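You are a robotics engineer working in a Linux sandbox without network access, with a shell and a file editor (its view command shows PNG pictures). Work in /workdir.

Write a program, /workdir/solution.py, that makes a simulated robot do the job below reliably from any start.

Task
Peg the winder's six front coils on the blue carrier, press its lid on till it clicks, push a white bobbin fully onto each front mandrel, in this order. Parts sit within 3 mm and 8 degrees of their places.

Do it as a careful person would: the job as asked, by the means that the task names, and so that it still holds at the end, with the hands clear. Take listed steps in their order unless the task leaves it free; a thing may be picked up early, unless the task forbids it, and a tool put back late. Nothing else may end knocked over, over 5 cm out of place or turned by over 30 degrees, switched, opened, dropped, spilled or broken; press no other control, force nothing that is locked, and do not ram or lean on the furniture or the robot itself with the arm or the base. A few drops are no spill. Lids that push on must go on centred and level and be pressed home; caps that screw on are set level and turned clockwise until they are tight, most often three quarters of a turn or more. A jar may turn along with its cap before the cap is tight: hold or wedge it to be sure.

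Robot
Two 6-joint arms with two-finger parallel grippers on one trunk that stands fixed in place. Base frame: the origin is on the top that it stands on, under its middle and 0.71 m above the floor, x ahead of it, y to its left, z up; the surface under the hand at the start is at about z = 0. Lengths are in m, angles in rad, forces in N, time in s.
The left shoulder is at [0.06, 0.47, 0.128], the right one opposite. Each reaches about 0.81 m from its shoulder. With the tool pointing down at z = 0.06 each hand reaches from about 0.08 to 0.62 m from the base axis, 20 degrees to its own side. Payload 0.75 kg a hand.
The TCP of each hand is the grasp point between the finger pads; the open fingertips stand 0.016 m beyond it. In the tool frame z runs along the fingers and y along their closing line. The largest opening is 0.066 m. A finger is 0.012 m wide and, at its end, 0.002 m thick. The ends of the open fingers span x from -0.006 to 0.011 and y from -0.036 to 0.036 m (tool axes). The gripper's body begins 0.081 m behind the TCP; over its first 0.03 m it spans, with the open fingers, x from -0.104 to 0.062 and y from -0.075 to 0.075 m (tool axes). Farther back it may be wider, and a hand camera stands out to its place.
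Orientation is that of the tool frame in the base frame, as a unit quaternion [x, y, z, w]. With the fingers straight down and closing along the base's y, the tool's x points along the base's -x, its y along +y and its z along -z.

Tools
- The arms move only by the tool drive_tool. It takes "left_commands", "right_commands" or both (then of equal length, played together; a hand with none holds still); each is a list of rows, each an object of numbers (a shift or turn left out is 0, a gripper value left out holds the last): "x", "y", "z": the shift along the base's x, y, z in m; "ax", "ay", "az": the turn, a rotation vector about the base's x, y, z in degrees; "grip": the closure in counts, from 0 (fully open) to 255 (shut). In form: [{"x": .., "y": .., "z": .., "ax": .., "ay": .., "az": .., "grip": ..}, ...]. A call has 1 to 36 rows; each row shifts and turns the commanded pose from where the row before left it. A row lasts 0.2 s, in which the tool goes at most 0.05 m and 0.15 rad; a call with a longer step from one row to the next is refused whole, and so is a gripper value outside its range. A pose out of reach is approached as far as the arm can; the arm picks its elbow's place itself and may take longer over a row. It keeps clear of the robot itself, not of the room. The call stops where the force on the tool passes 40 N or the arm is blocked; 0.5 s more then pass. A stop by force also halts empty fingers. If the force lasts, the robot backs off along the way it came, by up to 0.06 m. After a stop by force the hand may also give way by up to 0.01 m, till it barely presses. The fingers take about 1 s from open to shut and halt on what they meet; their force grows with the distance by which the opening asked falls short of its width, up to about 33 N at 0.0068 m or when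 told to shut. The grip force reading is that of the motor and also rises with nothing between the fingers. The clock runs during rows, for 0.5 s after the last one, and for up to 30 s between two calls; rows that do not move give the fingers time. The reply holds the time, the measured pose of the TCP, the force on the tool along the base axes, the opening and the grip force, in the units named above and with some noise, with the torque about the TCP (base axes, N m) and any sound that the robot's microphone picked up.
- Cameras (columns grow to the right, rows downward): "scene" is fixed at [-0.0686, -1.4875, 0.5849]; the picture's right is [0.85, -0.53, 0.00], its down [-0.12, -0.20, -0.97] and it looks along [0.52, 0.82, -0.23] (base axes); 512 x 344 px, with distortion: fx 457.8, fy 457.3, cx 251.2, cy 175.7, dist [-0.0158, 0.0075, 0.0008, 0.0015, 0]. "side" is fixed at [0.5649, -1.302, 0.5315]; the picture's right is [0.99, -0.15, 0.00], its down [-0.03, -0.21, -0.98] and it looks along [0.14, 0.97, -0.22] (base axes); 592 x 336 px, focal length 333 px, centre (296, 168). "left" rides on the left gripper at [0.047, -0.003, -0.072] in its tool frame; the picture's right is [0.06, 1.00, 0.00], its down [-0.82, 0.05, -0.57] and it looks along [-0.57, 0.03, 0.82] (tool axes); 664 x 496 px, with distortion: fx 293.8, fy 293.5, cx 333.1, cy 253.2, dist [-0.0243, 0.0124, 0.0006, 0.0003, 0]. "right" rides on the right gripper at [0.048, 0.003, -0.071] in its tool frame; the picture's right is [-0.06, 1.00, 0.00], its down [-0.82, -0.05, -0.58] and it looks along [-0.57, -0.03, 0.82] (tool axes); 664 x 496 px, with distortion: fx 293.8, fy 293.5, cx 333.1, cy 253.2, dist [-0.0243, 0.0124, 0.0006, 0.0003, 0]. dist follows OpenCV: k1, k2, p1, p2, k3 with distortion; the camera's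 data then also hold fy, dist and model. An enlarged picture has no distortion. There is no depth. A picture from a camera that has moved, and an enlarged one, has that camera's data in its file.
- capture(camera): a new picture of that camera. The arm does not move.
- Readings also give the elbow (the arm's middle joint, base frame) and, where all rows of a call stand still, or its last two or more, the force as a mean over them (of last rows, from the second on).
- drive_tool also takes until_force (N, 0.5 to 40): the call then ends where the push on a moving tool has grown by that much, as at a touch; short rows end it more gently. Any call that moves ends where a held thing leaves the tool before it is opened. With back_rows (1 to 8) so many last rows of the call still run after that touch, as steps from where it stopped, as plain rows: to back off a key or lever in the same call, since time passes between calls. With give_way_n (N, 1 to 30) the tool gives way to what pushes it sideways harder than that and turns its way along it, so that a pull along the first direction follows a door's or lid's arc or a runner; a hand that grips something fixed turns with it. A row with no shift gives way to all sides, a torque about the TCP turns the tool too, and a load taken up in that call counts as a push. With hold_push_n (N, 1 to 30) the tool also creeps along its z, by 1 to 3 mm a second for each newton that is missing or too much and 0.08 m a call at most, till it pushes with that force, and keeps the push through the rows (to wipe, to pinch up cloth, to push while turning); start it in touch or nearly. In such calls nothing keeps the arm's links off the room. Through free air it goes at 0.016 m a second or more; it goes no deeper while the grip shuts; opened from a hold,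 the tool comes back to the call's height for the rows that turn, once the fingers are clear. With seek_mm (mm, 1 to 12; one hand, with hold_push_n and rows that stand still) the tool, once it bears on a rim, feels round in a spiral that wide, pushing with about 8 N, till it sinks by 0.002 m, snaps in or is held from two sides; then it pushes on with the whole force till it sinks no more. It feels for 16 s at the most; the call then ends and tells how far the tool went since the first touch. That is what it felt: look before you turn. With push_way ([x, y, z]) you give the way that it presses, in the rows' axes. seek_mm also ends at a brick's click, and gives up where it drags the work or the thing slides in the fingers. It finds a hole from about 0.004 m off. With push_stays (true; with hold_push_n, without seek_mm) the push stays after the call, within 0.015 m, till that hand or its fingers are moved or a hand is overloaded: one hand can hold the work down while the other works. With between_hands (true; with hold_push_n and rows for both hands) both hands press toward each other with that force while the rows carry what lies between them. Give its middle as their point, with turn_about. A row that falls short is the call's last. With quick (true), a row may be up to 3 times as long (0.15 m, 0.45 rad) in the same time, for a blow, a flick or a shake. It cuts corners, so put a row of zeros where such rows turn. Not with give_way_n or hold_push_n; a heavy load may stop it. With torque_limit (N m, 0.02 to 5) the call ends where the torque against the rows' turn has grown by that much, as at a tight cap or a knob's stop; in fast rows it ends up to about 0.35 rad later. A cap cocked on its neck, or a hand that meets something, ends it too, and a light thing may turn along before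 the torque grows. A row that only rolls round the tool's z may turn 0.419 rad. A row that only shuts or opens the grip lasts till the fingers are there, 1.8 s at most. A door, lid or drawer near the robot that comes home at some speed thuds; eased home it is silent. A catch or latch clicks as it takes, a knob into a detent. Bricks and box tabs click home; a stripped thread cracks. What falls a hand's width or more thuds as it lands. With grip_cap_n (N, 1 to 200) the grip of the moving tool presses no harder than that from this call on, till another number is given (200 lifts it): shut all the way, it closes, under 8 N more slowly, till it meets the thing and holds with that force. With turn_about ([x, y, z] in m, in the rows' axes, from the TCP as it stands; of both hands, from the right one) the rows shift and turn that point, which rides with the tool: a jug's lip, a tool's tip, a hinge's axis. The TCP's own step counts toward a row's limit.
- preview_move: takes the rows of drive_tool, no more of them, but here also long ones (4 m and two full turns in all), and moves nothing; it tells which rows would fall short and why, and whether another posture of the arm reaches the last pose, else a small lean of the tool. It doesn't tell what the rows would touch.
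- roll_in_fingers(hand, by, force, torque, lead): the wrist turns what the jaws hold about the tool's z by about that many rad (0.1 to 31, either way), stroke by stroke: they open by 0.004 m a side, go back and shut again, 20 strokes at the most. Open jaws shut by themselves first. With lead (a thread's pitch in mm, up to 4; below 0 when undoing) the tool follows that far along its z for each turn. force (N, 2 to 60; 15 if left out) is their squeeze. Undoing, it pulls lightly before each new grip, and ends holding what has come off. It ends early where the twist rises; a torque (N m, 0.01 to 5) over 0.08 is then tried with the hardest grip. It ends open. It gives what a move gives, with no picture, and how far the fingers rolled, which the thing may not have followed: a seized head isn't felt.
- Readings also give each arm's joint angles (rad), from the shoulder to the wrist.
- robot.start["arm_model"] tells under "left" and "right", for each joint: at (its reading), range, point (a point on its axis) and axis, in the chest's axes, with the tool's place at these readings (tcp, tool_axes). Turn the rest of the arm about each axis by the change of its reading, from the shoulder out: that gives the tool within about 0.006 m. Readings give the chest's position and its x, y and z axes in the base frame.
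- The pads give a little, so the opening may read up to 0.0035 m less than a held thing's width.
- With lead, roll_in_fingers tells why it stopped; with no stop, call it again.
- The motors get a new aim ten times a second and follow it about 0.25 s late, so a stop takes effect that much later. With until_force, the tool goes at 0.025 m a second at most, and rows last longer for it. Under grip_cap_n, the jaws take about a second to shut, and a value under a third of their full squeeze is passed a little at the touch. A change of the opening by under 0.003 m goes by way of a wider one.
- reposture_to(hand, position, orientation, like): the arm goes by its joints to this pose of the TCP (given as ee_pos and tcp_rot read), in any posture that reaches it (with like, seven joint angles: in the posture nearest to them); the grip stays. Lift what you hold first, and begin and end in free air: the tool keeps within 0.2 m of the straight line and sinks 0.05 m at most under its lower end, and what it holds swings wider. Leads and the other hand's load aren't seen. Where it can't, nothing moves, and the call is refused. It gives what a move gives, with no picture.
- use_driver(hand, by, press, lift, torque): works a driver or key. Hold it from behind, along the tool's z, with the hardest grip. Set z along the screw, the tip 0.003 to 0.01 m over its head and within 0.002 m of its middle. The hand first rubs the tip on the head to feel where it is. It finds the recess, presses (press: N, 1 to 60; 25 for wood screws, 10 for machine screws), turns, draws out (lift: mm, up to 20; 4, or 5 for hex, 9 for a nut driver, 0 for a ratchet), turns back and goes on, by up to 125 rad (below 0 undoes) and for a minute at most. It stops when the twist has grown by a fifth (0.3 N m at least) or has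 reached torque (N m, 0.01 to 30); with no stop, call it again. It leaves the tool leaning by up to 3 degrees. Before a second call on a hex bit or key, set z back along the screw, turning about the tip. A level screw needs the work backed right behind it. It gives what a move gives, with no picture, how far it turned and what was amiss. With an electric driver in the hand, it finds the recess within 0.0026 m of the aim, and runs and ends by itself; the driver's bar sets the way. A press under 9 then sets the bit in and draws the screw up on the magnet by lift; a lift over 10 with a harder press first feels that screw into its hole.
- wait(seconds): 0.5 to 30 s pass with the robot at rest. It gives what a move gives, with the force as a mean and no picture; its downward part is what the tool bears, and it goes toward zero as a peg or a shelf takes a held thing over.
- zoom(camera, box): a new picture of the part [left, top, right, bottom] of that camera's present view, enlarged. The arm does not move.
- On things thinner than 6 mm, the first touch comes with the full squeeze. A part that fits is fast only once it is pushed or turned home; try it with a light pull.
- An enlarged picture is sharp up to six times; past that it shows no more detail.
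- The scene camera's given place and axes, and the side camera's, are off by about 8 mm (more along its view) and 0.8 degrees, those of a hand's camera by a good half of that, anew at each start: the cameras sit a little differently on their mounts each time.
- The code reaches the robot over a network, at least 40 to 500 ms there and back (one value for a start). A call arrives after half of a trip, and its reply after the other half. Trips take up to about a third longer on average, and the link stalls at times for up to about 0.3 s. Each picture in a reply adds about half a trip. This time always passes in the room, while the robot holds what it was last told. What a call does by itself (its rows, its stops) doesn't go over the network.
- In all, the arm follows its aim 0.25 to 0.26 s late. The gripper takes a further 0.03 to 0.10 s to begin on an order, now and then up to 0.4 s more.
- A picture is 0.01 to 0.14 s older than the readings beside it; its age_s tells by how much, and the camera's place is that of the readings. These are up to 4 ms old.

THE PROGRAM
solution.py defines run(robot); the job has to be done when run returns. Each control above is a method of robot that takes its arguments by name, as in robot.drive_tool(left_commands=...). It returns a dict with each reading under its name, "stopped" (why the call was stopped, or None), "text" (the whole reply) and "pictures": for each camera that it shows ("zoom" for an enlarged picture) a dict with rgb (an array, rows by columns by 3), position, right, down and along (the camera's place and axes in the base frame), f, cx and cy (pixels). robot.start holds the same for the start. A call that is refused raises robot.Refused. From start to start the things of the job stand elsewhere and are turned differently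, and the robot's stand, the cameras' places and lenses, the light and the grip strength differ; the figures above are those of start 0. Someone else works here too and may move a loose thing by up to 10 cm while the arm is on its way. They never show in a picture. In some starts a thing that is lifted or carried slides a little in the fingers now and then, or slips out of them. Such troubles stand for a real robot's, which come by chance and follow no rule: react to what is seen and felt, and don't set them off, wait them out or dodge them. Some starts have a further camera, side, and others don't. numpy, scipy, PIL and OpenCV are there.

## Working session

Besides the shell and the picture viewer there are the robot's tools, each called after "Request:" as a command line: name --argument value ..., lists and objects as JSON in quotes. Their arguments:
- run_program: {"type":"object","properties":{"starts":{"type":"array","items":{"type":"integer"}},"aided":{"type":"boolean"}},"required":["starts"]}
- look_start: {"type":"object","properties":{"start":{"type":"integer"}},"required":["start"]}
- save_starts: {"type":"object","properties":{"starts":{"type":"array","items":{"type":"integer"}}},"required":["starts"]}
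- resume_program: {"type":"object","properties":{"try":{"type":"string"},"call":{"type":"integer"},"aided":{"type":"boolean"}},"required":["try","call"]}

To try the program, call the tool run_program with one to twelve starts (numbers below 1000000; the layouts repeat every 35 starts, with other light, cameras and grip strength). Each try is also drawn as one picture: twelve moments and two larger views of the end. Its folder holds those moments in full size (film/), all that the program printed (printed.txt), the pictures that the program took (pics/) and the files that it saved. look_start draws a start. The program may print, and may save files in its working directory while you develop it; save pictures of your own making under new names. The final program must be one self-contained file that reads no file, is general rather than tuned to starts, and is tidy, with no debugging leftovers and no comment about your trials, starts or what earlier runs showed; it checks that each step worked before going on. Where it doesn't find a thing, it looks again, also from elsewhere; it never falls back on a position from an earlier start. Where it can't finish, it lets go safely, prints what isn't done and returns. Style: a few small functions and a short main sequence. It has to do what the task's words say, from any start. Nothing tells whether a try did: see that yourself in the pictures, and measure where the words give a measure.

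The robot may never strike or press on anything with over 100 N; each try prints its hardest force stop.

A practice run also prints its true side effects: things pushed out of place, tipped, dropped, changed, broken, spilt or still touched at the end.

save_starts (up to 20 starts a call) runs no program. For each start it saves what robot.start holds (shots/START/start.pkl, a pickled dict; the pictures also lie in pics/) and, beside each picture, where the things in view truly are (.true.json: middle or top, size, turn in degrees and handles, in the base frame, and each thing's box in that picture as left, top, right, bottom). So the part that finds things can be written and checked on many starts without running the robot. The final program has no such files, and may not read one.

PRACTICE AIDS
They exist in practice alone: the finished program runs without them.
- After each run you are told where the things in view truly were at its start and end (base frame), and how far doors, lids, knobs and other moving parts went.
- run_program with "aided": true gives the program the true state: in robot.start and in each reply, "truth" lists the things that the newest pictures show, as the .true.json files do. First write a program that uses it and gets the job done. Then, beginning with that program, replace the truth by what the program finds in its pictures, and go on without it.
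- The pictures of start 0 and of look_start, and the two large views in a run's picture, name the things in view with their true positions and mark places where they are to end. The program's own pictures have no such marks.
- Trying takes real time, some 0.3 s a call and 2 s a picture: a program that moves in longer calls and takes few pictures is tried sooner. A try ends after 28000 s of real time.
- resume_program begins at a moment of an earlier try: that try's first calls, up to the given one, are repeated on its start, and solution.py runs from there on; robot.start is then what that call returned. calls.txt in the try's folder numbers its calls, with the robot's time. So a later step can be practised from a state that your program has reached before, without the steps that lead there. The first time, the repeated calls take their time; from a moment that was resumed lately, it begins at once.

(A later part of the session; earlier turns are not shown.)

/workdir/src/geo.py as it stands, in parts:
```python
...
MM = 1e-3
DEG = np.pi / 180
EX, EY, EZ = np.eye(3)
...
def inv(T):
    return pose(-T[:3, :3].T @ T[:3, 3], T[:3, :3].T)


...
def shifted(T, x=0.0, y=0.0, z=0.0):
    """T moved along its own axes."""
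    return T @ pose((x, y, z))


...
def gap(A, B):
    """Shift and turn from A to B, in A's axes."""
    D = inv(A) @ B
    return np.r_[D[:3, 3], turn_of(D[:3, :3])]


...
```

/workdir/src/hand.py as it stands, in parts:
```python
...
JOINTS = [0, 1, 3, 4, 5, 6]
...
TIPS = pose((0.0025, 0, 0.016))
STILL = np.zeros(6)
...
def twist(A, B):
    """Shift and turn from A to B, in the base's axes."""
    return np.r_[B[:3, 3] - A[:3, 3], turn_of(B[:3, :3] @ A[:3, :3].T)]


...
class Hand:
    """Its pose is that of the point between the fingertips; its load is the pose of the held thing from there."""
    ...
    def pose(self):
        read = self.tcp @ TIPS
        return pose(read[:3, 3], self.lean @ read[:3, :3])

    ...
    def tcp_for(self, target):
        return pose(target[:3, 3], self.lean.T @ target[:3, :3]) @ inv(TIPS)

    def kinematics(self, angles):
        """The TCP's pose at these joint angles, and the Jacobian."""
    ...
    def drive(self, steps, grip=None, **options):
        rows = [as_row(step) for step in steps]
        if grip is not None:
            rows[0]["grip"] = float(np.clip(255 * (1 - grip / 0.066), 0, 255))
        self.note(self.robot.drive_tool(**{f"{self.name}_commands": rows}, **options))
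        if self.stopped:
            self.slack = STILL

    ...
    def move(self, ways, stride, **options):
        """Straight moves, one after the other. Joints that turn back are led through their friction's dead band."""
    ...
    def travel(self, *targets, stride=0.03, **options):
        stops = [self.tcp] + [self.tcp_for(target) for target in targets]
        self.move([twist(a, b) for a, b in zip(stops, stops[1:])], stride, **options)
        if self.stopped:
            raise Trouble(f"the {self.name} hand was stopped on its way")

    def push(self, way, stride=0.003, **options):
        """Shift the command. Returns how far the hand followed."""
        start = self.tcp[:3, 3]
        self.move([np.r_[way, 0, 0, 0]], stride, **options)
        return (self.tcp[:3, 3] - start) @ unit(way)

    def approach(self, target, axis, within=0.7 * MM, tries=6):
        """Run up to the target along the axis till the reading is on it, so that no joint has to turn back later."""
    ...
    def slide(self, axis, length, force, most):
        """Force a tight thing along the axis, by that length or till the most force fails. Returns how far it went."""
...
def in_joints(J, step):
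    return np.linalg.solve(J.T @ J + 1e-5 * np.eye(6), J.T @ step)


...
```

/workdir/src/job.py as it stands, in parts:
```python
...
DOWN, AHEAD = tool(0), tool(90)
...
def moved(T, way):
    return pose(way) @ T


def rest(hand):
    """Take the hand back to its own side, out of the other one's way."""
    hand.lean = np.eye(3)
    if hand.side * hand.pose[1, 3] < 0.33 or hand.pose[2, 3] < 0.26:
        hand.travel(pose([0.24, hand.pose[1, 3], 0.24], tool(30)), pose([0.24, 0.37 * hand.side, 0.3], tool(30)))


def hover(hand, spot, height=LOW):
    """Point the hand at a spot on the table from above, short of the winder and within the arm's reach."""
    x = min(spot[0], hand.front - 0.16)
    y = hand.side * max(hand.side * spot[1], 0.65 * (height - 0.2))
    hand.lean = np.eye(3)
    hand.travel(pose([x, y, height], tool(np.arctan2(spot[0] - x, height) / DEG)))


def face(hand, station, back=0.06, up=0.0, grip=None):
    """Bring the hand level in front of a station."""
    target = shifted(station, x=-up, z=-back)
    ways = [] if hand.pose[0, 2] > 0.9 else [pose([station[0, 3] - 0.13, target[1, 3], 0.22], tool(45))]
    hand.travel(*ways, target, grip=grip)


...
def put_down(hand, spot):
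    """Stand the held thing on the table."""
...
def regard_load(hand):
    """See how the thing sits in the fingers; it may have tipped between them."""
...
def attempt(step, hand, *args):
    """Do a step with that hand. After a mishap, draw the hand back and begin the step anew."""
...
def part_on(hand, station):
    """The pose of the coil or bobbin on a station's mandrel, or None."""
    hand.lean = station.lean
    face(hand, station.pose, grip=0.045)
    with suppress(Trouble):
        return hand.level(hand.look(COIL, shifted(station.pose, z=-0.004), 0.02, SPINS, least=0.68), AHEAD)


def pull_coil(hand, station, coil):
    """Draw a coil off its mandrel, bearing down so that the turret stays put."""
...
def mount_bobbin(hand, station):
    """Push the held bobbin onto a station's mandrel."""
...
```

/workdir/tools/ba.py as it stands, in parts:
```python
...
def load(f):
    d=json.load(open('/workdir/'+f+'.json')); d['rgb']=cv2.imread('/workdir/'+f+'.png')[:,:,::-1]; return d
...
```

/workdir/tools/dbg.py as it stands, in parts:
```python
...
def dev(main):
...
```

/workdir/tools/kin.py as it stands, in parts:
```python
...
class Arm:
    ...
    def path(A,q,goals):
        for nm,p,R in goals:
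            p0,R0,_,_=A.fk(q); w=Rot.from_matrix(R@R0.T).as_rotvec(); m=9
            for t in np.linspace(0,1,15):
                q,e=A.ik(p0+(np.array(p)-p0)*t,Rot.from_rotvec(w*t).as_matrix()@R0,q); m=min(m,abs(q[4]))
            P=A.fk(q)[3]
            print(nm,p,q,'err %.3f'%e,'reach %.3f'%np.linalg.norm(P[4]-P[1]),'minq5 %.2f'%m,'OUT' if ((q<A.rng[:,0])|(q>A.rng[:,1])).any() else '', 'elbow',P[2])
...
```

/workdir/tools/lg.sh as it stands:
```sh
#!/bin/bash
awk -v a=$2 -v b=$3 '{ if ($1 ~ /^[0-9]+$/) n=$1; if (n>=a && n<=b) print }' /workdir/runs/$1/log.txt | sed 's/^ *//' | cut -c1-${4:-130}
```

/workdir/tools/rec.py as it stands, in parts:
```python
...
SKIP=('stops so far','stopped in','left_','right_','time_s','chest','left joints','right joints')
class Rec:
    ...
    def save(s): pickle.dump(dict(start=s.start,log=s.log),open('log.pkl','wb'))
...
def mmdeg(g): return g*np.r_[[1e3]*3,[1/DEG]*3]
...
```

```bash
cd /workdir; tools/lg.sh 024_start19 292 335 110 | grep -v -E "^>|^approach"; echo;  tools/lg.sh 024_start4 410 470 110 | grep -v -E "^>|^approach|face|^look.*coil"
```

```text
292 lift l t 367.1 [ 144.5 -108.4  116.1] F [-1.4  7.1 -0.6] w 22.8 33.2  
look v061 coil sh 0.82 [-0.4 -0.  -4.2  0.6 -0.2  0. ] at [ 141.8 -109.1  114.1]
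load [  0.    0.1 -14.    0.4  -0.3   0.2]
294 face l t 371.5 [347.4 113.2 233.4] F [ 0.3 -0.4  2.1] w 22.8 33.0  
look v062 coil sh 0.88 [-0.7  0.2  0.7  0.4 -0.7 -0. ] at [349.9 112.8 230.5]
load [ -0.7   0.2 -13.2   0.7  -1.    0.1]
296 mount_bobbin l t 372.8 [394.2 115.7 240.4] F [-1.2  4.  -0.3] w 22.8 32.9  
look v063 mandrel sh 0.67 [-1.3 -2.2 -0.5 -1.4  0.6 -0.6] at [426.1 113.3 217.9]
298 approach l t 374.4 [403.  115.  219.6] F [-2.3  3.6 -0.4] w 22.8 33.0  
299 mount_bobbin l t 375.6 [405.8 113.5 219.2] F [-8.4  5.8  0.3] w 22.8 33.4  
300 slide l t 376.3 [405.8 112.5 219. ] F [-8.8  6.3  0.6] w 22.8 32.9  
301 slide l t 377.9 [406.1 112.4 219. ] F [-23.5   6.3  -0.6] w 22.8 33.2  
302 slide l t 378.7 [406.2 112.2 218.9] F [-25.6   8.8   0.8] w 22.8 32.8  
303 slide l t 380.3 [406.3 109.2 218.8] F [-4.8  0.8  0.3] w 22.7 32.2  
slide -> 0.0004
!! TROUBLE at 303 in mount_bobbin : a bobbin did not go onto its mandrel | 
304  l t 381.1 [406.3 109.1 218.8] F [-3.4  0.1 -0.2] w 22.7 33.0  
305  l t 382.9 [369.1 114.7 224.8] F [ 1.9 -3.9 -1.1] w 22.7 33.5  
look v064 coil sh 0.91 [ 0.7  0.2 -0.2 -2.5 -0.5 -0.7] at [371.4 114.5 221.2]
load [ -0.    0.5 -13.4  -1.7  -1.4  -0.6]
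307 face l t 383.9 [345.5 113.3 240.9] F [ 0.9 -3.4 -0.8] w 22.7 33.9  
look v065 coil sh 0.89 [-0.3  0.1 -0.2 -1.3  0.  -0.4] at [347.7 113.2 237.6]
load [ -0.3   0.6 -13.6  -3.   -1.4  -1. ]
309 mount_bobbin l t 385.1 [395.5 116.1 239.2] F [-1.6  3.  -0.3] w 22.7 33.0  
look v066 mandrel sh 0.75 [ 0.1 -0.9 -0.6  0.2  0.4 -0.4] at [425.9 113.5 217.1]
311 approach l t 386.6 [402.3 112.4 218.6] F [-1.6  3.4  0.5] w 22.7 33.0  
312 approach l t 387.7 [402.8 114.7 221.9] F [-1.6  3.2 -0.1] w 22.7 32.9  
313 approach l t 388.9 [402.8 114.5 221.4] F [-2.   3.2  0.9] w 22.7 33.3  
314 approach l t 390.1 [402.1 114.2 221.1] F [-2.1  3.9  0.6] w 22.7 33.0  
315 mount_bobbin l t 391.3 [405.7 112.1 220.7] F [-8.   5.8  0.8] w 22.7 33.4  
316 slide l t 392.1 [405.4 110.8 220.5] F [-10.8   7.9   0. ] w 22.7 32.5  
317 slide l t 393.6 [407.8 108.8 220.5] F [-15.2   2.   -0.5] w 22.4 33.4  
318 slide l t 394.4 [408.1 108.5 220.6] F [-19.6   4.3  -0.6] w 22.4 33.3  
319 slide l t 395.2 [408.3 107.7 220.7] F [-23.2   6.7  -1.7] w 22.3 33.2  
320 slide l t 396.0 [408.4 107.2 220.6] F [-27.    7.9   1.1] w 22.3 33.3  
321 slide l t 397.6 [408.  105.3 220.1] F [-2.4 -1.9 -0.1] w 22.3 32.9  
slide -> 0.0027
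!! TROUBLE at 321 in mount_bobbin : a bobbin did not go onto its mandrel | 
322  l t 398.4 [408.  105.4 220.1] F [-2.9 -1.6  0.6] w 22.0 33.1  
323  l t 400.1 [370.4 115.9 227.2] F [ 2.2 -3.5 -1.7] w 22.0 33.0  
look v067 coil sh 0.90 [ 0.1 -0.2 -1.8 -6.7 -0.   0.8] at [370.7 115.5 223.8]
load [ -0.2   0.2 -15.4  -9.7  -1.3  -0.3]
325 face l t 401.2 [345.  112.4 240.8] F [-0.2  0.7 -2.7] w 22.0 33.2  
look v068 coil sh 0.94 [-0.7  0.3  0.2 -0.1  0.  -0.1] at [345.5 112.4 238.1]
load [ -0.9   0.6 -15.3  -9.8  -1.3  -0.5]
327 mount_bobbin l t 402.5 [398.6 117.4 239.2] F [ 1.2 -2.5 -0.9] w 22.0 33.0  
look v069 mandrel sh 0.80 [ 0.2 -0.  -2.2 -0.1  0.3  0.1] at [424.4 113.9 217. ]
329 approach l t 403.9 [405.5 111.5 217.1] F [-1.6  2.8  0. ] w 22.0 32.9  
330 approach l t 405.1 [404.4 113.8 220.4] F [-1.7  2.8  0.5] w 22.0 32.9  
331 mount_bobbin l t 406.4 [406.3 111.5 219.8] F [-9.7  6.7  1. ] w 22.0 32.8  
332 slide l t 407.2 [406.2 110.3 219.4] F [-12.1   6.3   1.3] w 22.0 32.7  
333 slide l t 408.8 [406.4 110.  219.5] F [-26.8   8.5  -0.1] w 22.0 32.9  
334 slide l t 410.4 [406.1 108.5 219.3] F [-6.3  2.3  0.5] w 22.2 32.7  
slide -> 0.0001
!! TROUBLE at 334 in mount_bobbin : a bobbin did not go onto its mandrel | 
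335  l t 411.1 [406.  108.3 219.3] F [-5.6  2.   0.4] w 22.2 33.1  

410 approach l t 531.8 [356.5  14.8 233. ] F [-0.7  4.9  0.5] w 22.2 32.7  
411 mount_bobbin l t 533.0 [361.8  14.3 233.9] F [-4.7  7.1  0.6] w 22.2 32.6  
412 slide l t 533.8 [361.6  13.  234.2] F [-4.9  6.1 -0.3] w 22.2 32.8  
413 slide l t 535.5 [362.3  10.9 233.8] F [-16.1   9.    1.4] w 22.2 32.5  
414 slide l t 536.3 [362.4  10.5 233.7] F [-17.4   8.8   0.1] w 22.2 33.5  
415 slide l t 537.2 [362.4   9.6 233.7] F [-18.9  10.1   1. ] w 22.1 33.2  
416 slide l t 538.0 [362.4   9.2 233.7] F [-19.5   8.4   2.9] w 22.1 32.8  
417 slide l t 538.9 [362.9   8.4 233.4] F [-20.    9.7   0.5] w 22.1 32.7  
418 slide l t 539.7 [362.8   7.4 233.2] F [-23.   11.3   1.2] w 22.1 33.3  
419 slide l t 540.6 [362.7   6.5 233. ] F [-24.7  12.6   0.2] w 22.1 32.9  
420 slide l t 542.2 [362.6   8.6 233.2] F [ 0.  -2.9  0.1] w 22.1 33.4  
slide -> 0.0009
!! TROUBLE at 420 in mount_bobbin : a bobbin did not go onto its mandrel | 
421  l t 543.0 [362.7   8.7 233.1] F [-0.9 -2.7  1.3] w 22.1 34.0  
422  l t 544.9 [324.1  14.7 239. ] F [ 1.  -5.1 -0.5] w 22.1 33.0  
load [  2.1   0.2 -15.4  -2.3  -0.3   0. ]
load [  1.7   0.3 -15.   -2.3  -0.2  -0. ]
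426 mount_bobbin l t 547.5 [350.2  18.8 252. ] F [-0.6  1.  -0.9] w 22.1 33.0  
look v079 mandrel sh 0.67 [-0.6 -0.2  0.6 -0.1  0.8 -0.1] at [381.5  14.5 227.9]
428 approach l t 549.1 [359.3  14.2 229.5] F [-2.1  4.2  0.1] w 22.1 33.2  
429 approach l t 550.4 [357.5  13.7 232.9] F [-1.8  4.9  0.4] w 22.1 32.8  
430 approach l t 551.6 [356.1  15.2 231.1] F [-1.2  3.6  0.3] w 22.1 33.2  
431 approach l t 552.8 [359.3  15.7 231.9] F [-0.6  3.8 -0.1] w 22.1 32.6  
432 mount_bobbin l t 554.1 [362.1  13.4 232.9] F [-3.3  5.1 -0.9] w 22.1 32.6  
433 slide l t 554.9 [361.9  12.3 232.8] F [-4.5  5.   0.3] w 22.1 33.1  
434 slide l t 556.5 [362.2  11.8 232.4] F [-19.2  11.9  -0.4] w 22.1 32.9  
435 slide l t 557.4 [362.3  10.7 232.2] F [-22.7  13.3   1.4] w 22.1 32.9  
436 slide l t 558.2 [362.3   9.7 232.1] F [-21.2  10.7   1.6] w 22.1 32.7  
437 slide l t 559.0 [362.1   9.  232.2] F [-25.1  13.8   1. ] w 22.1 32.9  
438 slide l t 560.7 [361.9   8.5 232.8] F [-1.8 -1.2  0. ] w 22.1 32.1  
slide -> 0.0000
!! TROUBLE at 438 in mount_bobbin : a bobbin did not go onto its mandrel | 
439  l t 561.5 [361.9   8.5 232.8] F [-1.6  0.3  0. ] w 22.1 33.1  
440  l t 563.4 [325.   16.  238.7] F [ 1.2 -5.1 -0.7] w 22.1 32.8  
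load [  1.7   0.1 -15.2  -2.3  -0.3   0. ]
load [  1.9   0.3 -15.3  -2.9  -0.   -0. ]
444 mount_bobbin l t 566.0 [355.3  19.7 253.2] F [ 1.5 -6.4 -1.7] w 22.1 33.1  
look v082 mandrel sh 0.80 [ 0.8  0.2 -1.1 -0.5  1.1 -0.1] at [379.8  14.8 226.7]
446 approach l t 567.7 [355.2  13.5 230.6] F [-1.4  4.8 -0.4] w 22.1 33.5  
447 approach l t 569.0 [358.2  15.6 231.7] F [-0.5  4.5  0.2] w 22.1 33.2  
448 mount_bobbin l t 570.2 [361.9  11.8 231.2] F [-5.4  6.2 -1.3] w 22.1 32.7  
449 slide l t 571.1 [361.8  10.7 231.3] F [-6.7  6.9  0.1] w 22.1 32.8  
450 slide l t 572.7 [362.1   9.9 230.8] F [-20.    8.9   0.5] w 22.1 32.2  
451 slide l t 573.5 [362.1   9.5 230.6] F [-21.5  11.9   1.5] w 22.1 33.4  
452 slide l t 574.4 [362.    9.  230.7] F [-23.2  12.    0.1] w 22.1 32.9  
453 slide l t 575.2 [362.1   7.2 230.5] F [-25.2  14.6   0.8] w 22.1 33.0  
454 slide l t 576.9 [361.8   6.  230.6] F [-3.3 -2.5  1.2] w 22.1 33.2  
slide -> 0.0002
!! TROUBLE at 454 in mount_bobbin : a bobbin did not go onto its mandrel | 
455  l t 577.7 [361.8   6.  230.6] F [-2.4 -2.1  0. ] w 22.1 33.1  
456  l t 579.5 [325.7  14.6 236.7] F [ 1.6 -5.5 -0.6] w 22.1 33.1  
load [  2.3   0.1 -15.3  -2.7  -0.4  -0.1]
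load [  1.9   0.5 -15.3  -2.5  -0.3  -0.1]
460 mount_bobbin l t 582.2 [354.3  19.2 255. ] F [-0.1  1.  -2. ] w 22.0 32.9  
look v085 mandrel sh 0.72 [ 0.4  0.1 -2.8 -1.3  1.7 -0.3] at [378.1  14.8 226.7]
462 approach l t 584.0 [357.5  15.2 228. ] F [-1.   4.6  0.1] w 22.0 33.0  
463 approach l t 585.2 [358.   12.9 231.3] F [-1.6  4.6 -1. ] w 22.0 32.7  
464 approach l t 586.5 [357.2  15.8 231.4] F [-1.   4.4 -0.4] w 22.0 33.3  
465 approach l t 587.7 [356.8  14.5 233. ] F [-1.6  4.7  0.4] w 22.0 33.0  
466 approach l t 588.9 [357.7  13.6 233.2] F [-0.6  4.5  0.7] w 22.0 33.0  
467 approach l t 590.3 [357.7  14.8 231.7] F [-2.   4.8 -0.6] w 22.0 33.4  
468 mount_bobbin l t 591.5 [365.9  15.4 231.7] F [-1.9  3.9  0.3] w 22.0 32.5  
469 slide l t 592.4 [366.1  15.4 231.7] F [-3.3  7.  -0.5] w 22.0 33.1  
470 slide l t 594.0 [368.6  15.6 231.4] F [-15.6   9.6   0.8] w 22.0 33.0  
```

```bash
cd /workdir; cat > tools/mounts.py <<'E'
import sys,glob,pickle; sys.path[:0]=['/workdir/src','/workdir/tools']
from job import *
from rec import mmdeg
np.set_printoptions(precision=1,suppress=True,linewidth=190,floatmode='fixed',sign=' ')
def tcp(r,h): return pose(r[h+'_ee_pos'],Rotation.from_quat(r[h+'_tcp_rot']).as_matrix())@TIPS
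def onplane(e,T,x):
    seen=shifted(T,z=0.01)[:3,3]; eye=e['camera'][:3,3]
    return eye+(seen-eye)*(x+0.01-eye[0])/(seen-eye)[0]-EX*0.01
for d in sorted(sum([glob.glob('/workdir/runs/%s*'%a) for a in sys.argv[1:]],[])):
    L=pickle.load(open(d+'/log.pkl','rb'))['log']
    for i,e in enumerate(L):
        if e.get('kind_')=='mandrel' and i+2<len(L) and L[i+1]['tag']=='approach':
            h=e['hand']; ld=e['load']; st=e['guess'][:3,3]; M=onplane(e,e['found'],st[0])
            j=i+1
            while L[j]['tag']=='approach': j+=1
            P=lambda k:tcp(L[k]['r'],h)
            lean=(e['camera']@inv(e['eye']))[:3,:3]@tcp(e['r'],h)[:3,:3].T
            far=lambda k:shifted(pose(P(k)[:3,3],lean@P(k)[:3,:3])@ld,z=0.019)[:3,3]
            k=j
            while L[k+1]['tag'] in('slide','mount_bobbin') and L[k+1]['kind']=='move': k+=1
            ok=(far(k)-M)[0]>0.01
            print(d[17:],e['n'],h[0],'sh%.2f'%e['share'],'M-st',(M-st)[1:]*1e3,'pre',(far(j-1)-M)*1e3,'push',(far(j)-M)*1e3,'F %.0f'%L[j]['r'][h+'_wrist_force'][0],'end %.1f'%((far(k)-M)[0]*1e3),'rot',mmdeg(gap(pose(rot=AHEAD),pose(rot=lean@P(j-1)[:3,:3])@ld))[3:].round(),'' if ok else 'MISS')
E
python3 tools/mounts.py 024 | cut -c3-
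```

```text
tart0 344 l sh0.65 M-st [ 0.0 -0.3] pre [-2.0  0.0 -0.3] push [ 3.8 -1.6  0.3] F -2 end 20.7 rot [ 0.0  0.0 -0.0] 
tart0 407 l sh0.71 M-st [ 0.7  0.2] pre [-1.7  0.2  0.2] push [ 2.9 -1.0  0.0] F -2 end 22.2 rot [ 0.0 -0.0  0.0] 
tart0 446 r sh0.73 M-st [-0.2 -0.6] pre [-3.6 -0.4  0.6] push [ 3.8  0.4  0.5] F -2 end 21.0 rot [-0.0  0.0  0.0] 
tart0 482 r sh0.72 M-st [-0.6 -0.3] pre [-2.8  0.1 -0.3] push [ 1.8  2.4 -1.1] F -12 end 3.6 rot [ 0.0  0.0 -0.0] MISS
tart0 495 r sh0.69 M-st [-0.4 -0.6] pre [-3.6  0.6 -0.1] push [ 1.9  1.6 -1.0] F -6 end 1.9 rot [-0.0  0.0 -0.0] MISS
tart0 510 r sh0.71 M-st [-0.1 -0.2] pre [-2.6  0.7 -0.2] push [ 4.7  1.1  0.7] F -2 end 21.4 rot [-0.0 -0.0  1.0] 
tart0 550 r sh0.75 M-st [-0.9 -1.0] pre [-4.0  1.0  0.6] push [ 1.3  1.6  0.0] F -13 end 8.3 rot [ 0.0 -0.0  0.0] MISS
tart0 564 r sh0.65 M-st [-1.2 -1.3] pre [-2.2  0.1  1.0] push [ 4.3  0.7  1.2] F -3 end 21.6 rot [-0.0  0.0 -0.0] 
tart0 603 r sh0.70 M-st [-0.6 -0.8] pre [-3.0  0.4  0.1] push [ 4.1  0.3  1.5] F -3 end 22.9 rot [-0.0  0.0 -0.0] 
tart1 351 l sh0.80 M-st [-0.0 -0.2] pre [-3.4  2.1 -0.7] push [ 3.1 -0.3 -0.1] F -2 end 23.3 rot [ 0.0 -0.0 -0.0] 
tart1 413 l sh0.76 M-st [ 0.3  0.2] pre [-3.1 -0.7 -0.4] push [ 2.1 -0.8 -0.5] F -2 end 23.9 rot [ 0.0 -0.0 -0.0] 
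tart1 476 r sh0.70 M-st [ 0.6 -0.9] pre [-3.8  0.2  1.6] push [ 3.5  0.5  1.2] F -2 end 25.3 rot [-0.0 -0.0 -0.0] 
tart1 524 r sh0.66 M-st [ 1.2 -1.5] pre [-3.3 -1.5  0.6] push [ 3.5 -0.4  0.8] F -1 end 12.3 rot [-0.0  0.0  0.0] 
tart1 622 r sh0.82 M-st [ 0.3 -1.0] pre [-4.1  0.1  0.6] push [ 1.9  0.4 -0.7] F -3 end 6.0 rot [ 0.0 -0.0  0.0] MISS
tart1 637 r sh0.64 M-st [ 1.0 -1.2] pre [-3.0 -0.7 -0.0] push [ 1.9  0.5  0.0] F -19 end 2.0 rot [-0.0  1.0  0.0] MISS
tart1 653 r sh0.65 M-st [ 0.5 -0.5] pre [-4.2 -0.1  0.6] push [ 2.9  0.0  1.3] F -3 end 21.4 rot [-0.0  0.0 -0.0] 
tart1 707 r sh0.66 M-st [ 1.7 -2.1] pre [-3.8 -0.5  1.0] push [ 3.2 -0.2  1.9] F -3 end 20.5 rot [-0.0  0.0  0.0] 
tart15 366 l sh0.76 M-st [ 0.2  0.4] pre [-2.5  0.2 -0.5] push [ 1.8 -1.4 -1.6] F -6 end 2.8 rot [ 0.0 -0.0 -0.0] MISS
tart15 381 l sh0.83 M-st [ 0.1 -0.5] pre [-3.2  1.6  0.2] push [ 3.6 -0.0  0.1] F -2 end 20.1 rot [ 0.0 -0.0  0.0] 
tart15 442 l sh0.80 M-st [ 0.1 -0.6] pre [-2.5 -0.6  0.7] push [ 3.6 -1.3  0.9] F -4 end 20.9 rot [ 0.0 -0.0 -0.0] 
tart15 484 r sh0.69 M-st [-0.2 -1.0] pre [-3.2  0.3  0.0] push [ 3.1  1.2 -0.2] F -1 end 20.9 rot [-0.0 -0.0  0.0] 
tart15 526 r sh0.73 M-st [ 0.1 -0.7] pre [-2.8 -0.6  0.5] push [ 3.9  0.0  0.8] F -2 end 21.3 rot [-0.0 -0.0  0.0] 
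tart15 563 r sh0.74 M-st [-0.3 -1.0] pre [-4.3  0.7  0.8] push [ 3.3 -0.3  1.3] F -3 end 21.2 rot [-0.0 -0.0 -0.0] 
tart15 601 r sh0.67 M-st [-0.4 -0.8] pre [-1.8  0.4 -0.3] push [ 2.2  0.9 -1.0] F -23 end 4.8 rot [-0.0  0.0 -0.0] MISS
tart15 613 r sh0.72 M-st [-0.9 -1.6] pre [-4.0  1.0  0.8] push [ 3.5  0.8  1.7] F -4 end 20.6 rot [-0.0  0.0  0.0] 
tart19 297 l sh0.67 M-st [-1.9  1.3] pre [-2.0  1.1 -1.3] push [ 0.8 -0.4 -1.7] F -8 end 1.3 rot [-0.0  0.0  0.0] MISS
tart19 310 l sh0.75 M-st [-1.0 -0.1] pre [-3.3  0.6  0.6] push [ 0.2 -1.6  0.1] F -8 end 2.6 rot [ 0.0  0.0  0.0] MISS
tart19 328 l sh0.80 M-st [-0.3  0.1] pre [-2.7 -0.0  0.4] push [-0.8 -2.5 -0.2] F -10 end -1.0 rot [ 0.0 -0.0  0.0] MISS
tart19 341 l sh0.75 M-st [ 0.5 -0.0] pre [-3.5 -0.2  0.4] push [-1.0 -3.2 -0.1] F -10 end -1.0 rot [ 0.0 -0.0 -0.0] MISS
tart19 354 l sh0.75 M-st [-0.4  0.2] pre [-2.9  0.6 -0.1] push [-0.9 -2.5  0.2] F -9 end -1.0 rot [ 0.0 -0.0  0.0] MISS
tart19 368 l sh0.75 M-st [-0.6 -0.6] pre [-3.2  0.1  0.9] push [-0.9 -2.8  0.5] F -10 end -0.9 rot [ 1.0  0.0  0.0] MISS
tart31 369 l sh0.70 M-st [ 0.6 -0.8] pre [-2.5 -0.2  0.4] push [ 4.0 -1.5  0.7] F -1 end 23.1 rot [ 0.0 -0.0 -0.0] 
tart31 429 l sh0.70 M-st [ 0.6 -0.5] pre [-4.1 -0.5 -0.1] push [ 1.4 -1.3 -0.6] F -4 end 2.5 rot [ 0.0  0.0 -0.0] MISS
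tart31 451 l sh0.71 M-st [ 0.1 -0.4] pre [-2.9  0.4  0.4] push [ 2.8 -0.4 -0.0] F -2 end 19.1 rot [ 1.0 -0.0 -0.0] 
tart31 492 r sh0.64 M-st [-3.7  3.3] pre [-3.5  2.3 -1.6] push [ 4.5  3.5 -1.9] F -2 end 6.3 rot [-0.0  0.0  0.0] MISS
tart31 530 r sh0.61 M-st [ 0.4 -0.9] pre [-2.6  0.2 -0.1] push [ 3.5  1.4  0.1] F -4 end 21.5 rot [-0.0  0.0 -0.0] 
tart31 569 r sh0.70 M-st [-1.0  1.2] pre [-3.5  0.6 -0.5] push [ 3.1  1.1 -0.6] F -2 end 21.6 rot [-0.0 -0.0  0.0] 
tart31 610 r sh0.70 M-st [-0.9  1.0] pre [-1.5  0.6 -0.9] push [ 4.4  1.4 -2.2] F -3 end 20.6 rot [-0.0  0.0 -0.0] 
tart4 341 l sh0.70 M-st [-0.2  0.1] pre [-2.6  0.8  1.6] push [ 2.4 -0.7  1.3] F -2 end 20.3 rot [-0.0 -0.0  0.0] 
tart4 405 l sh0.80 M-st [-0.4  0.9] pre [-3.7 -0.2 -0.3] push [ 1.6 -0.8  0.6] F -5 end 2.4 rot [ 0.0 -0.0 -0.0] MISS
tart4 427 l sh0.67 M-st [-0.1  0.4] pre [-1.7  0.7 -0.4] push [ 1.1 -1.7  0.6] F -3 end 0.9 rot [ 0.0  0.0 -0.0] MISS
tart4 445 l sh0.80 M-st [ 0.3 -0.8] pre [-3.0  0.2  0.2] push [ 0.6 -3.8 -0.4] F -5 end 0.5 rot [ 0.0  0.0 -0.0] MISS
tart4 461 l sh0.72 M-st [ 0.3 -0.3] pre [-3.5 -0.5  0.2] push [ 4.7  0.0  0.2] F -2 end 19.8 rot [ 0.0 -0.0  0.0] 
tart4 505 r sh0.70 M-st [ 1.9  0.9] pre [-3.4 -1.2 -0.6] push [ 0.6  2.3 -0.6] F -3 end 2.6 rot [-0.0  0.0  0.0] MISS
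tart4 549 r sh0.81 M-st [-0.1  0.1] pre [-2.4  0.1 -0.5] push [ 1.0  2.0 -0.3] F -5 end 3.3 rot [-0.0  0.0  0.0] MISS
tart4 568 r sh0.80 M-st [-0.4 -0.3] pre [-3.1  0.1  0.4] push [ 0.7  2.6  1.2] F -6 end 0.7 rot [ 0.0 -0.0  0.0] MISS
tart4 586 r sh0.78 M-st [-0.1 -0.3] pre [-3.0  0.3  0.5] push [ 1.1  2.2 -0.0] F -6 end 1.0 rot [-0.0 -0.0  0.0] MISS
tart4 601 r sh0.76 M-st [ 0.1 -0.4] pre [-2.4  0.5  0.2] push [ 1.3  2.1 -0.3] F -6 end 1.0 rot [-0.0  0.0  0.0] MISS
tart4 620 r sh0.74 M-st [-0.1 -0.0] pre [-3.8  0.6 -0.2] push [ 1.8  0.1  0.1] F -2 end 20.1 rot [-0.0  0.0  0.0] 
tart4 678 r sh0.74 M-st [ 1.1 -0.2] pre [-1.4 -0.4 -0.5] push [ 3.7 -1.0  0.3] F -4 end 19.0 rot [-0.0  0.0  0.0] 
tart4 722 r sh0.71 M-st [ 1.7 -0.3] pre [-3.2 -1.3  0.5] push [ 3.6 -0.7 -0.2] F -3 end 21.0 rot [-0.0  0.0  0.0] 
tart4 762 r sh0.85 M-st [ 1.3  0.1] pre [-3.6 -1.0 -0.5] push [ 1.9 -0.4  0.7] F -3 end 21.1 rot [-0.0  0.0 -0.0] 
```

```bash
cd /workdir; cat > /tmp/a.py <<'E'
import sys,glob,pickle; sys.path[:0]=['/workdir/src','/workdir/tools']
from job import *
np.set_printoptions(precision=2,suppress=True,linewidth=190,floatmode='fixed',sign=' ')
from collections import defaultdict
G=defaultdict(list)
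def tcp(r,h): return pose(r[h+'_ee_pos'],Rotation.from_quat(r[h+'_tcp_rot']).as_matrix())@TIPS
for d in sorted(glob.glob('/workdir/runs/024*')):
    D=pickle.load(open(d+'/log.pkl','rb')); L=D['log']
    for i,e in enumerate(L):
        if e['tag']=='grab' and e['kind']=='move' and L[i-1]['tag']=='approach':
            h='left' if 'left_commands' in e['kw'] else 'right'
            rows=e['kw'][h+'_commands']; cmd=np.array([[r[k] for k in 'xyz'] for r in rows]).sum(0)
            A,B=tcp(L[i-1]['r'],h),tcp(e['r'],h); way=B[:3,3]-A[:3,3]
            dq=(np.array(e['r'][h+'_joint angles'])-L[i-1]['r'][h+'_joint angles'])[JOINTS]
            class R: start=D['start']
            H=Hand(R,h); Jm=H.kinematics(np.array(L[i-1]['r'][h+'_joint angles'])[JOINTS])[1]
            c6=np.array([[r[k] for k in ('x','y','z','ax','ay','az')] for r in rows]).sum(0)*np.r_[1,1,1,DEG,DEG,DEG]
            want=in_joints(Jm,c6)
            key=(h,'ahead',round(A[1,3]*10)) if A[0,2]>0.9 else (h,'down',round(A[1,3]*5))
            G[key].append(np.r_[(way-cmd)*1e3,(dq-want)*1e3,want*1e3])
for k in sorted(G):
    a=np.array(G[k]); print(k,len(a),'xyz',a[:,:3].mean(0),'sd',a[:,:3].std(0),'\n     dq err',a[:,3:9].mean(0).round(1),'sd',a[:,3:9].std(0).round(1),'want',a[:,9:].mean(0).round())
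E
python3 /tmp/a.py
```

```text
('left', 'ahead', 0) 6 xyz [-0.42 -0.84 -1.00] sd [ 0.92  0.70  0.81] 
     dq err [ 1.20  3.90 -3.20  0.40 -0.70  0.70] sd [ 1.40  3.40  6.30  1.30  2.10  2.80] want [-38.00  13.00 -24.00 -14.00 -36.00  -6.00]
('left', 'ahead', 1) 6 xyz [-0.02 -0.95 -0.56] sd [ 0.77  0.53  0.81] 
     dq err [ 1.40  4.40 -4.70  0.90 -0.60  1.40] sd [ 1.50  2.60  3.80  1.10  1.80  3.20] want [-47.00  15.00 -23.00 -27.00 -40.00  -2.00]
('left', 'down', -1) 1 xyz [ 0.30  0.39  2.20] sd [ 0.00  0.00  0.00] 
     dq err [-2.00 -3.70 -0.80 -0.20  0.50  1.00] sd [ 0.00  0.00  0.00  0.00  0.00  0.00] want [ -0.00  12.00  31.00   0.00 -42.00  -1.00]
('left', 'down', 0) 16 xyz [ 0.03  0.28  1.48] sd [ 0.96  0.97  5.40] 
     dq err [-0.70 -3.00  1.30 -0.40 -1.70  1.40] sd [  2.10  10.70   6.50   1.40   4.50   2.20] want [ -0.00  21.00  29.00  -0.00 -46.00   0.00]
('right', 'ahead', -4) 6 xyz [-0.19  0.65 -0.11] sd [ 0.38  0.76  1.00] 
     dq err [ 11.50  -0.80  -2.80  14.60   5.20 -12.90] sd [  5.60   5.30   2.50  10.30   6.90  14.00] want [ -73.00   74.00  -42.00 -102.00  -18.00   84.00]
('right', 'ahead', -3) 6 xyz [-0.43  0.14  0.14] sd [ 0.72  0.84  0.52] 
     dq err [ 6.20  0.20 -1.70  5.00  2.50 -1.00] sd [ 1.40  3.90  5.10  4.30  4.10  4.30] want [-75.00  35.00 -32.00 -61.00 -51.00  27.00]
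('right', 'ahead', -2) 6 xyz [-0.09  0.77 -0.50] sd [ 0.70  0.77  0.76] 
     dq err [ 1.90  2.80 -3.20  1.70 -1.40 -0.10] sd [ 1.40  1.10  4.00  2.90  2.10  4.10] want [-58.00  20.00 -26.00 -39.00 -45.00   6.00]
('right', 'ahead', -1) 6 xyz [-0.46  0.94 -0.71] sd [ 0.99  0.61  0.64] 
     dq err [ 2.00  2.70 -2.80  1.30 -0.50 -0.20] sd [ 2.70  2.70  3.70  0.90  2.80  3.30] want [-45.00  15.00 -23.00 -24.00 -39.00  -3.00]
('right', 'down', -2) 31 xyz [ 0.22 -0.21 -0.16] sd [ 0.62  0.63  0.74] 
     dq err [-1.80  4.10 -1.70  0.80 -2.40 -1.80] sd [ 3.60  3.30  2.60  2.40  4.10  4.70] want [  2.00  49.00  33.00   1.00 -82.00   1.00]
('right', 'down', -1) 8 xyz [ 0.31  0.28  0.24] sd [ 0.59  0.49  0.48] 
     dq err [-1.20  2.20 -3.40  1.20  2.10 -2.00] sd [ 2.30  2.20  1.20  2.00  3.60  4.40] want [ -0.00  32.00  26.00   1.00 -58.00  -1.00]
('right', 'down', 0) 9 xyz [ 0.29 -0.35  0.02] sd [ 0.69  1.29  0.62] 
     dq err [-0.90  0.20 -0.40  0.30  0.30 -0.90] sd [ 2.00  3.30  4.70  1.70  2.20  1.60] want [ -0.00  27.00  23.00   1.00 -50.00  -1.00]
```

```bash
cd /workdir; cat > solution.py <<'E'
import sys; sys.path.insert(0,'/workdir/tools')
from rec import *
def run(robot):
    h='left'
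    def go(rows,**k):
        r=robot.drive_tool(**{h+'_commands':rows},**k)
        print(r['time_s'],np.array(r[h+'_ee_pos'])*1e3,np.array(r[h+'_wrist_force']),r[h+'_width'],[l[:200] for l in r['text'].split('\n') if not l.startswith(SKIP[:1]+SKIP[2:]+('truth',))]); return r
    p0=np.array(robot.start[h+'_ee_pos']); print(p0*1e3)
    for off in [(0,0),(2.5,0),(-2.5,0),(0,2.5),(0,-2.5)]:
        for k in range(3):
            p=np.array(robot.drive_tool(**{h+'_commands':[{'x':0}]})[h+'_ee_pos']); d=p0+np.r_[0,off]*1e-3-p
            robot.drive_tool(**{h+'_commands':[dict(x=d[0]-.008,y=d[1],z=d[2]),dict(x=0),dict(x=.008)]})
        print('off',off); go([{'x':0}])
        go([{'x':0}]*2,hold_push_n=8,seek_mm=5,push_way=[1,0,0])
        robot.drive_tool(**{h+'_commands':[dict(x=-.004)]*4})
E
```

```text
(no output)
```

Request:
resume_program --try "runs/024_start19" --call 298

```text
start 19: the simulator could not run this start; take another
```

Request:
resume_program --try "runs/024_start4" --call 410

```text
start 4: the program crashed; ended at 550 s after 11 calls; force stops 1, the hardest at 48 N; side effects: none; picture: runs/026_start4/film.png
truly, at the start (base frame, m): blue coil carrier middle [0.266, 0.086, 0.013], turned -90.0 degrees; wound coil middle [0.398, 0.124, 0.227], turned -90.0 degrees; wound coil middle [0.398, 0.024, 0.227], turned -90.0 degrees; wound coil middle [0.398, -0.076, 0.227], turned -90.0 degrees; wound coil middle [0.398, -0.176, 0.227], turned -90.0 degrees; wound coil middle [0.398, -0.276, 0.227], turned -90.0 degrees; wound coil middle [0.398, -0.376, 0.227], turned -90.0 degrees; clear carrier lid middle [0.21, -0.075, 0.024], turned -90.0 degrees; wound coil middle [0.635, 0.124, 0.297], turned -90.0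 degrees; wound coil middle [0.635, 0.024, 0.297], turned -90.0 degrees; wound coil middle [0.635, -0.076, 0.297], turned -90.0 degrees; wound coil middle [0.635, -0.176, 0.297], turned -90.0 degrees; wound coil middle [0.635, -0.276, 0.297], turned -90.0 degrees; wound coil middle [0.635, -0.376, 0.297], turned -90.0 degrees; white bobbin middle [0.222, -0.311, 0.019], turned -87.0 degrees; white bobbin middle [0.224, -0.355, 0.019], turned -87.0 degrees
truly, at the end (base frame, m): blue coil carrier middle [0.214, 0.018, 0.013], turned -90.0 degrees; wound coil middle [0.235, 0.062, 0.021], turned -90.0 degrees; wound coil middle [0.21, 0.061, 0.026], turned -87.0 degrees; wound coil middle [0.235, 0.018, 0.021], turned -90.0 degrees; wound coil middle [0.398, -0.176, 0.227], turned -90.0 degrees; wound coil middle [0.398, -0.276, 0.227], turned -90.0 degrees; wound coil middle [0.152, -0.027, 0.01], turned -87.0 degrees; clear carrier lid middle [0.101, -0.205, 0.024], turned -89.0 degrees; wound coil middle [0.635, 0.124, 0.297], turned -90.0 degrees; wound coil middle [0.635, 0.024, 0.297], turned -90.0 degrees; wound coil middle [0.635, -0.076, 0.297], turned -90.0 degrees; wound coil middle [0.635, -0.176, 0.297], turned -90.0 degrees; wound coil middle [0.635, -0.276, 0.297], turned -90.0 degrees; wound coil middle [0.635, -0.376, 0.297], turned -90.0 degrees; white bobbin middle [0.223, -0.314, 0.019], turned -87.0 degrees; white bobbin middle [0.146, -0.082, 0.01], turned -89.0 degrees
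[367.7  49.1 248.4]
off (0, 0)
535.1 [367.6  48.5 248.6] [-0.6  0.4  0.5] 0.0 []
547.6 [445.7  58.3 244.5] [ 0.2 -2.6  0. ] 0.0 ['the left tool went since the first touch: [0.0237, 0.0093, -0.0021]']
Traceback (most recent call last):
  File "solution.py", line 12, in run
    robot.drive_tool(**{h+'_commands':[dict(x=d[0]-.008,y=d[1],z=d[2]),dict(x=0),dict(x=.008)]})
    ~~~~~~~~~~~~~~~~^^^^^^^^^^^^^^^^^^^^^^^^^^^^^^^^^^^^^^^^^^^^^^^^^^^^^^^^^^^^^^^^^^^^^^^^^^^^
Refused: row 1 steps farther than a row can; nothing moved
```

```bash
cd /workdir; ls runs | tail -4; sed -n 405,412p runs/024_start4/calls.txt | cut -c1-150
```

```text
024_start31
024_start4
025_start19
026_start4
405 525.1 s zoom
406 526.7 s drive_tool
407 528.0 s drive_tool
408 529.2 s drive_tool
409 530.4 s drive_tool
410 531.8 s drive_tool
411 533.0 s drive_tool
412 533.8 s drive_tool
```

```bash
cd /workdir; cat > solution.py <<'E'
import sys; sys.path.insert(0,'/workdir/tools')
from dbg import *
def main(robot):
    left, right = Hand(robot, "left"), Hand(robot, "right")
    left.other, right.other = right, left
    stations = attempt(J.find_stations, left, 2) + attempt(J.find_stations, right, 4)
    for st in stations[0],stations[2],stations[5]:
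        h=st.hand; J.rest(h.other)
        J.pull_coil(h,st,J.part_on(h,st))
        for off in [(0,0),(2.5,0),(-2.5,0),(0,2.5),(0,-2.5),(2,2),(-2,-2),(0,0)]:
            J.face(h,st.pose,back=0.05,up=0.02); J.regard_load(h)
            h.approach(moved(shifted(st.pose,z=-0.021)@inv(h.load),np.r_[0,off]*MM),EX)
            far=lambda:(shifted(h.held,z=0.019)-st.pose)[:3,3]*1e3
            a=far(); t=robot.last['time_s']; h.heard=''
            h.drive([STILL]*2,hold_push_n=8,seek_mm=5,push_way=[1,0,0])
            print('# ',h.name[0],off,a,far(),h.force,'%.0fs'%(robot.last['time_s']-t),[l[:150] for l in h.heard.split('\n') if not l.startswith(SKIP) and 'since the first' not in l],(h.stopped or '')[20:100])
            if far()[0]>5: h.slide(-EX,0.012,force=np.array([-13,0,-4]),most=28)
            else: h.push(-EX*0.02)
        J.mount_bobbin(h,st) if 0 else None
        J.face(h,st.pose,back=0.1); J.hover(h,(0.14,-0.075) if st is stations[0] else (0.2,-0.3)); J.put_down(h,(0.14,-0.075) if st is stations[0] else (0.13,-0.25-0.04*(st is stations[5])))
run=dev(main)
E
```

```text
(no output)
```

Request:
run_program --starts '[19]' --aided true

```text
start 19: the program ran to its end; ended at 258 s after 109 calls; force stops 0; side effects: none; picture: runs/027_start19/film.png
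truly, at the start (base frame, m): blue coil carrier middle [0.258, 0.093, 0.013], turned -67.0 degrees; wound coil middle [0.448, 0.124, 0.227], turned -90.0 degrees; wound coil middle [0.448, 0.024, 0.227], turned -90.0 degrees; wound coil middle [0.448, -0.076, 0.227], turned -90.0 degrees; wound coil middle [0.448, -0.176, 0.227], turned -90.0 degrees; wound coil middle [0.448, -0.276, 0.227], turned -90.0 degrees; wound coil middle [0.448, -0.376, 0.227], turned -90.0 degrees; clear carrier lid middle [0.276, -0.078, 0.024], turned -84.0 degrees; wound coil middle [0.685, 0.024, 0.297], turned -90.0 degrees; wound coil middle [0.685, -0.076, 0.297], turned -90.0 degrees; wound coil middle [0.685, -0.176, 0.297], turned -90.0 degrees; wound coil middle [0.685, -0.276, 0.297], turned -90.0 degrees; wound coil middle [0.685, -0.376, 0.297], turned -90.0 degrees; white bobbin middle [0.261, -0.318, 0.019], turned 17.0 degrees; white bobbin middle [0.26, -0.376, 0.019], turned -76.0 degrees; white bobbin middle [0.271, -0.419, 0.019], turned -76.0 degrees
truly, at the end (base frame, m): blue coil carrier middle [0.258, 0.093, 0.013], turned -67.0 degrees; wound coil middle [0.146, -0.059, 0.01], turned -89.0 degrees; wound coil middle [0.448, 0.024, 0.227], turned -90.0 degrees; wound coil middle [0.448, -0.076, 0.227], turned -90.0 degrees; wound coil middle [0.448, -0.176, 0.227], turned -90.0 degrees; wound coil middle [0.448, -0.276, 0.227], turned -90.0 degrees; wound coil middle [0.448, -0.376, 0.227], turned -90.0 degrees; clear carrier lid middle [0.276, -0.078, 0.024], turned -84.0 degrees; wound coil middle [0.685, 0.024, 0.297], turned -90.0 degrees; wound coil middle [0.685, -0.076, 0.297], turned -90.0 degrees; wound coil middle [0.685, -0.176, 0.297],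 turned -90.0 degrees; wound coil middle [0.685, -0.276, 0.297], turned -90.0 degrees; wound coil middle [0.685, -0.376, 0.297], turned -90.0 degrees; white bobbin middle [0.261, -0.318, 0.019], turned 17.0 degrees; white bobbin middle [0.26, -0.376, 0.019], turned -76.0 degrees; white bobbin middle [0.271, -0.419, 0.019], turned -76.0 degrees
```

```bash
cd /workdir; grep -E "^#|TROUB|Error" runs/027_start19/log.txt | cut -c1-220
```

```text
#  l (0, 0) [-1.9  0.3  0.5] [ 9.5 -1.1  1.3] [ 1.7 -0.8  0.4] 15s [] ft hand): it sank and bears again, or is held from two sides; the commanded pose
#  l (2.5, 0) [-2.   2.8  0.4] [10.5  0.7 -0. ] [-5.3  0.5  6.2] 18s [] 
#  l (-2.5, 0) [-1.6 -2.6 -0.2] [-0.5 -2.5  2. ] [-13.9   1.6  -6.4] 17s [] 
#  l (0, 2.5) [-1.6 -0.3  2.8] [-0.7 -5.  -8.6] [-6.4 -6.7  0. ] 15s [] 
#  l (0, -2.5) [-2.1 -0.7 -2.7] [-0.9 -0.4 -3.8] [-14.2   2.5  -8.1] 17s [] 
#  l (2, 2) [-1.6  1.8  2.4] [9.7 0.1 1.1] [ 1.7 -2.  -0.2] 16s [] ft hand): it sank and bears again, or is held from two sides; the commanded pose
#  l (-2, -2) [-2.  -2.  -1.9] [-1.4 -2.  -3.7] [-13.6   1.9  -8.7] 17s [] 
#  l (0, 0) [-2.4 -0.1  0.5] [ 9.1 -0.2  0.9] [ 1.6 -1.4  0.1] 16s [] ft hand): it sank and bears again, or is held from two sides; the commanded pose
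ValueError: matmul: Input operand 0 does not have enough dimensions (has 0, gufunc core with signature (n?,k),(k,m?)->(n?,m?) requires 1)
```

```bash
cd /workdir; grep -A3 -B1 "face r" runs/027_start19/log.txt | tail -8 | cut -c1-120; cat > solution.py <<'E'
import sys; sys.path.insert(0,'/workdir/tools')
from rec import *
from job import *
def approach(self, target, axis, length, stride, pause, within=0.7*MM, tries=6, gain=(1,1,.7,.7,.7,.7)):
    J = self.kinematics(self.angles)[1]
    joints = in_joints(J, np.r_[axis * length, 0, 0, 0])
    run = J @ (np.sign(joints) * np.maximum(np.abs(joints), 0.008))
    run[:3] += axis * max(length - run[:3] @ axis, 0)
    n=int(round(length/stride))
    for k in range(tries):
        self.move([twist(self.tcp, self.tcp_for(target)) * gain[k] - run, STILL] + [run/n]*n + [STILL]*pause, 0.02)
        miss = twist(self.pose, target)
        if np.linalg.norm(np.cross(miss[:3], axis)) < within and abs(miss[:3] @ axis) < 1.5 * MM and np.linalg.norm(miss[3:]) < 1.2 * DEG: break
    return k+1
def run(robot):
    R=Rec(robot,False); left, right = Hand(R, "left"), Hand(R, "right"); left.other, right.other = right, left
    rng=np.random.default_rng(0); np.set_printoptions(precision=2,floatmode='fixed',sign=' ')
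    for h,T in (left,pose([.39,.1,.227],AHEAD)),(left,pose([.2,.05,.08],DOWN)),(right,pose([.39,-.08,.227],AHEAD)),(right,pose([.39,-.36,.227],AHEAD)),(right,pose([.2,0,.08],DOWN)):
        rest(h.other); rest(h); ax=T[:3,2]; lat=[1,2] if ax[0]>.5 else [0,1]
        h.travel(shifted(T,z=-.08))
        for var in (0.008,0.008,0,0.003),(0.008,0.002,0,0.002),(0.012,0.002,2,0.002):
            E=[];N=[]
            for i in range(9):
                G=moved(T,rng.normal(size=3)*0.003); h.travel(shifted(G,x=-.02,z=-.012))
                N.append(approach(h,G,ax,*var[:3])); a=(h.pose-G)[lat,3]; h.push(ax*0.006,stride=var[3]); E.append(np.r_[a,(h.pose-G)[lat,3]]*1e3)
            E=np.array(E); D=E[:,2:]-E[:,:2]
            print(h.name[0],T[1,3],var,'n %.1f'%np.mean(N),'pre',E[:,:2].std(0),'drift',D.mean(0),D.std(0),'end rms',np.sqrt((E[:,2:]**2).mean(0)))
    R.save()
E
```

```text
  look v006 coil sh 0.07 [-10.7  17.7 -15.5   1.5   1.1  -0.3] at [ 416.4 -445.   239. ]
15 rest r t 23.8 [ 235.2 -369.   317.3] F [-1.7  0.4 -2.9] w 45.1 0.0  
--
107 rest l t 255.7 [210.6 -75.7 197.3] F [0.  3.  0.5] w 35.5 0.0  ['left hand out of reach, approached as far as the ar
108 face r t 258.1 [ 284.4 -150.5  257.8] F [ -1.6 -14.9  -0.8] w 45.1 0.0  ['right hand out of reach, approached as far
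  look v017 coil sh 0.00 [ 0.  0.  0. -0. -0. -0.] at [427.9 -62.6 228.3]
> pull_coil r call 109
  > grab r coil call 109
```

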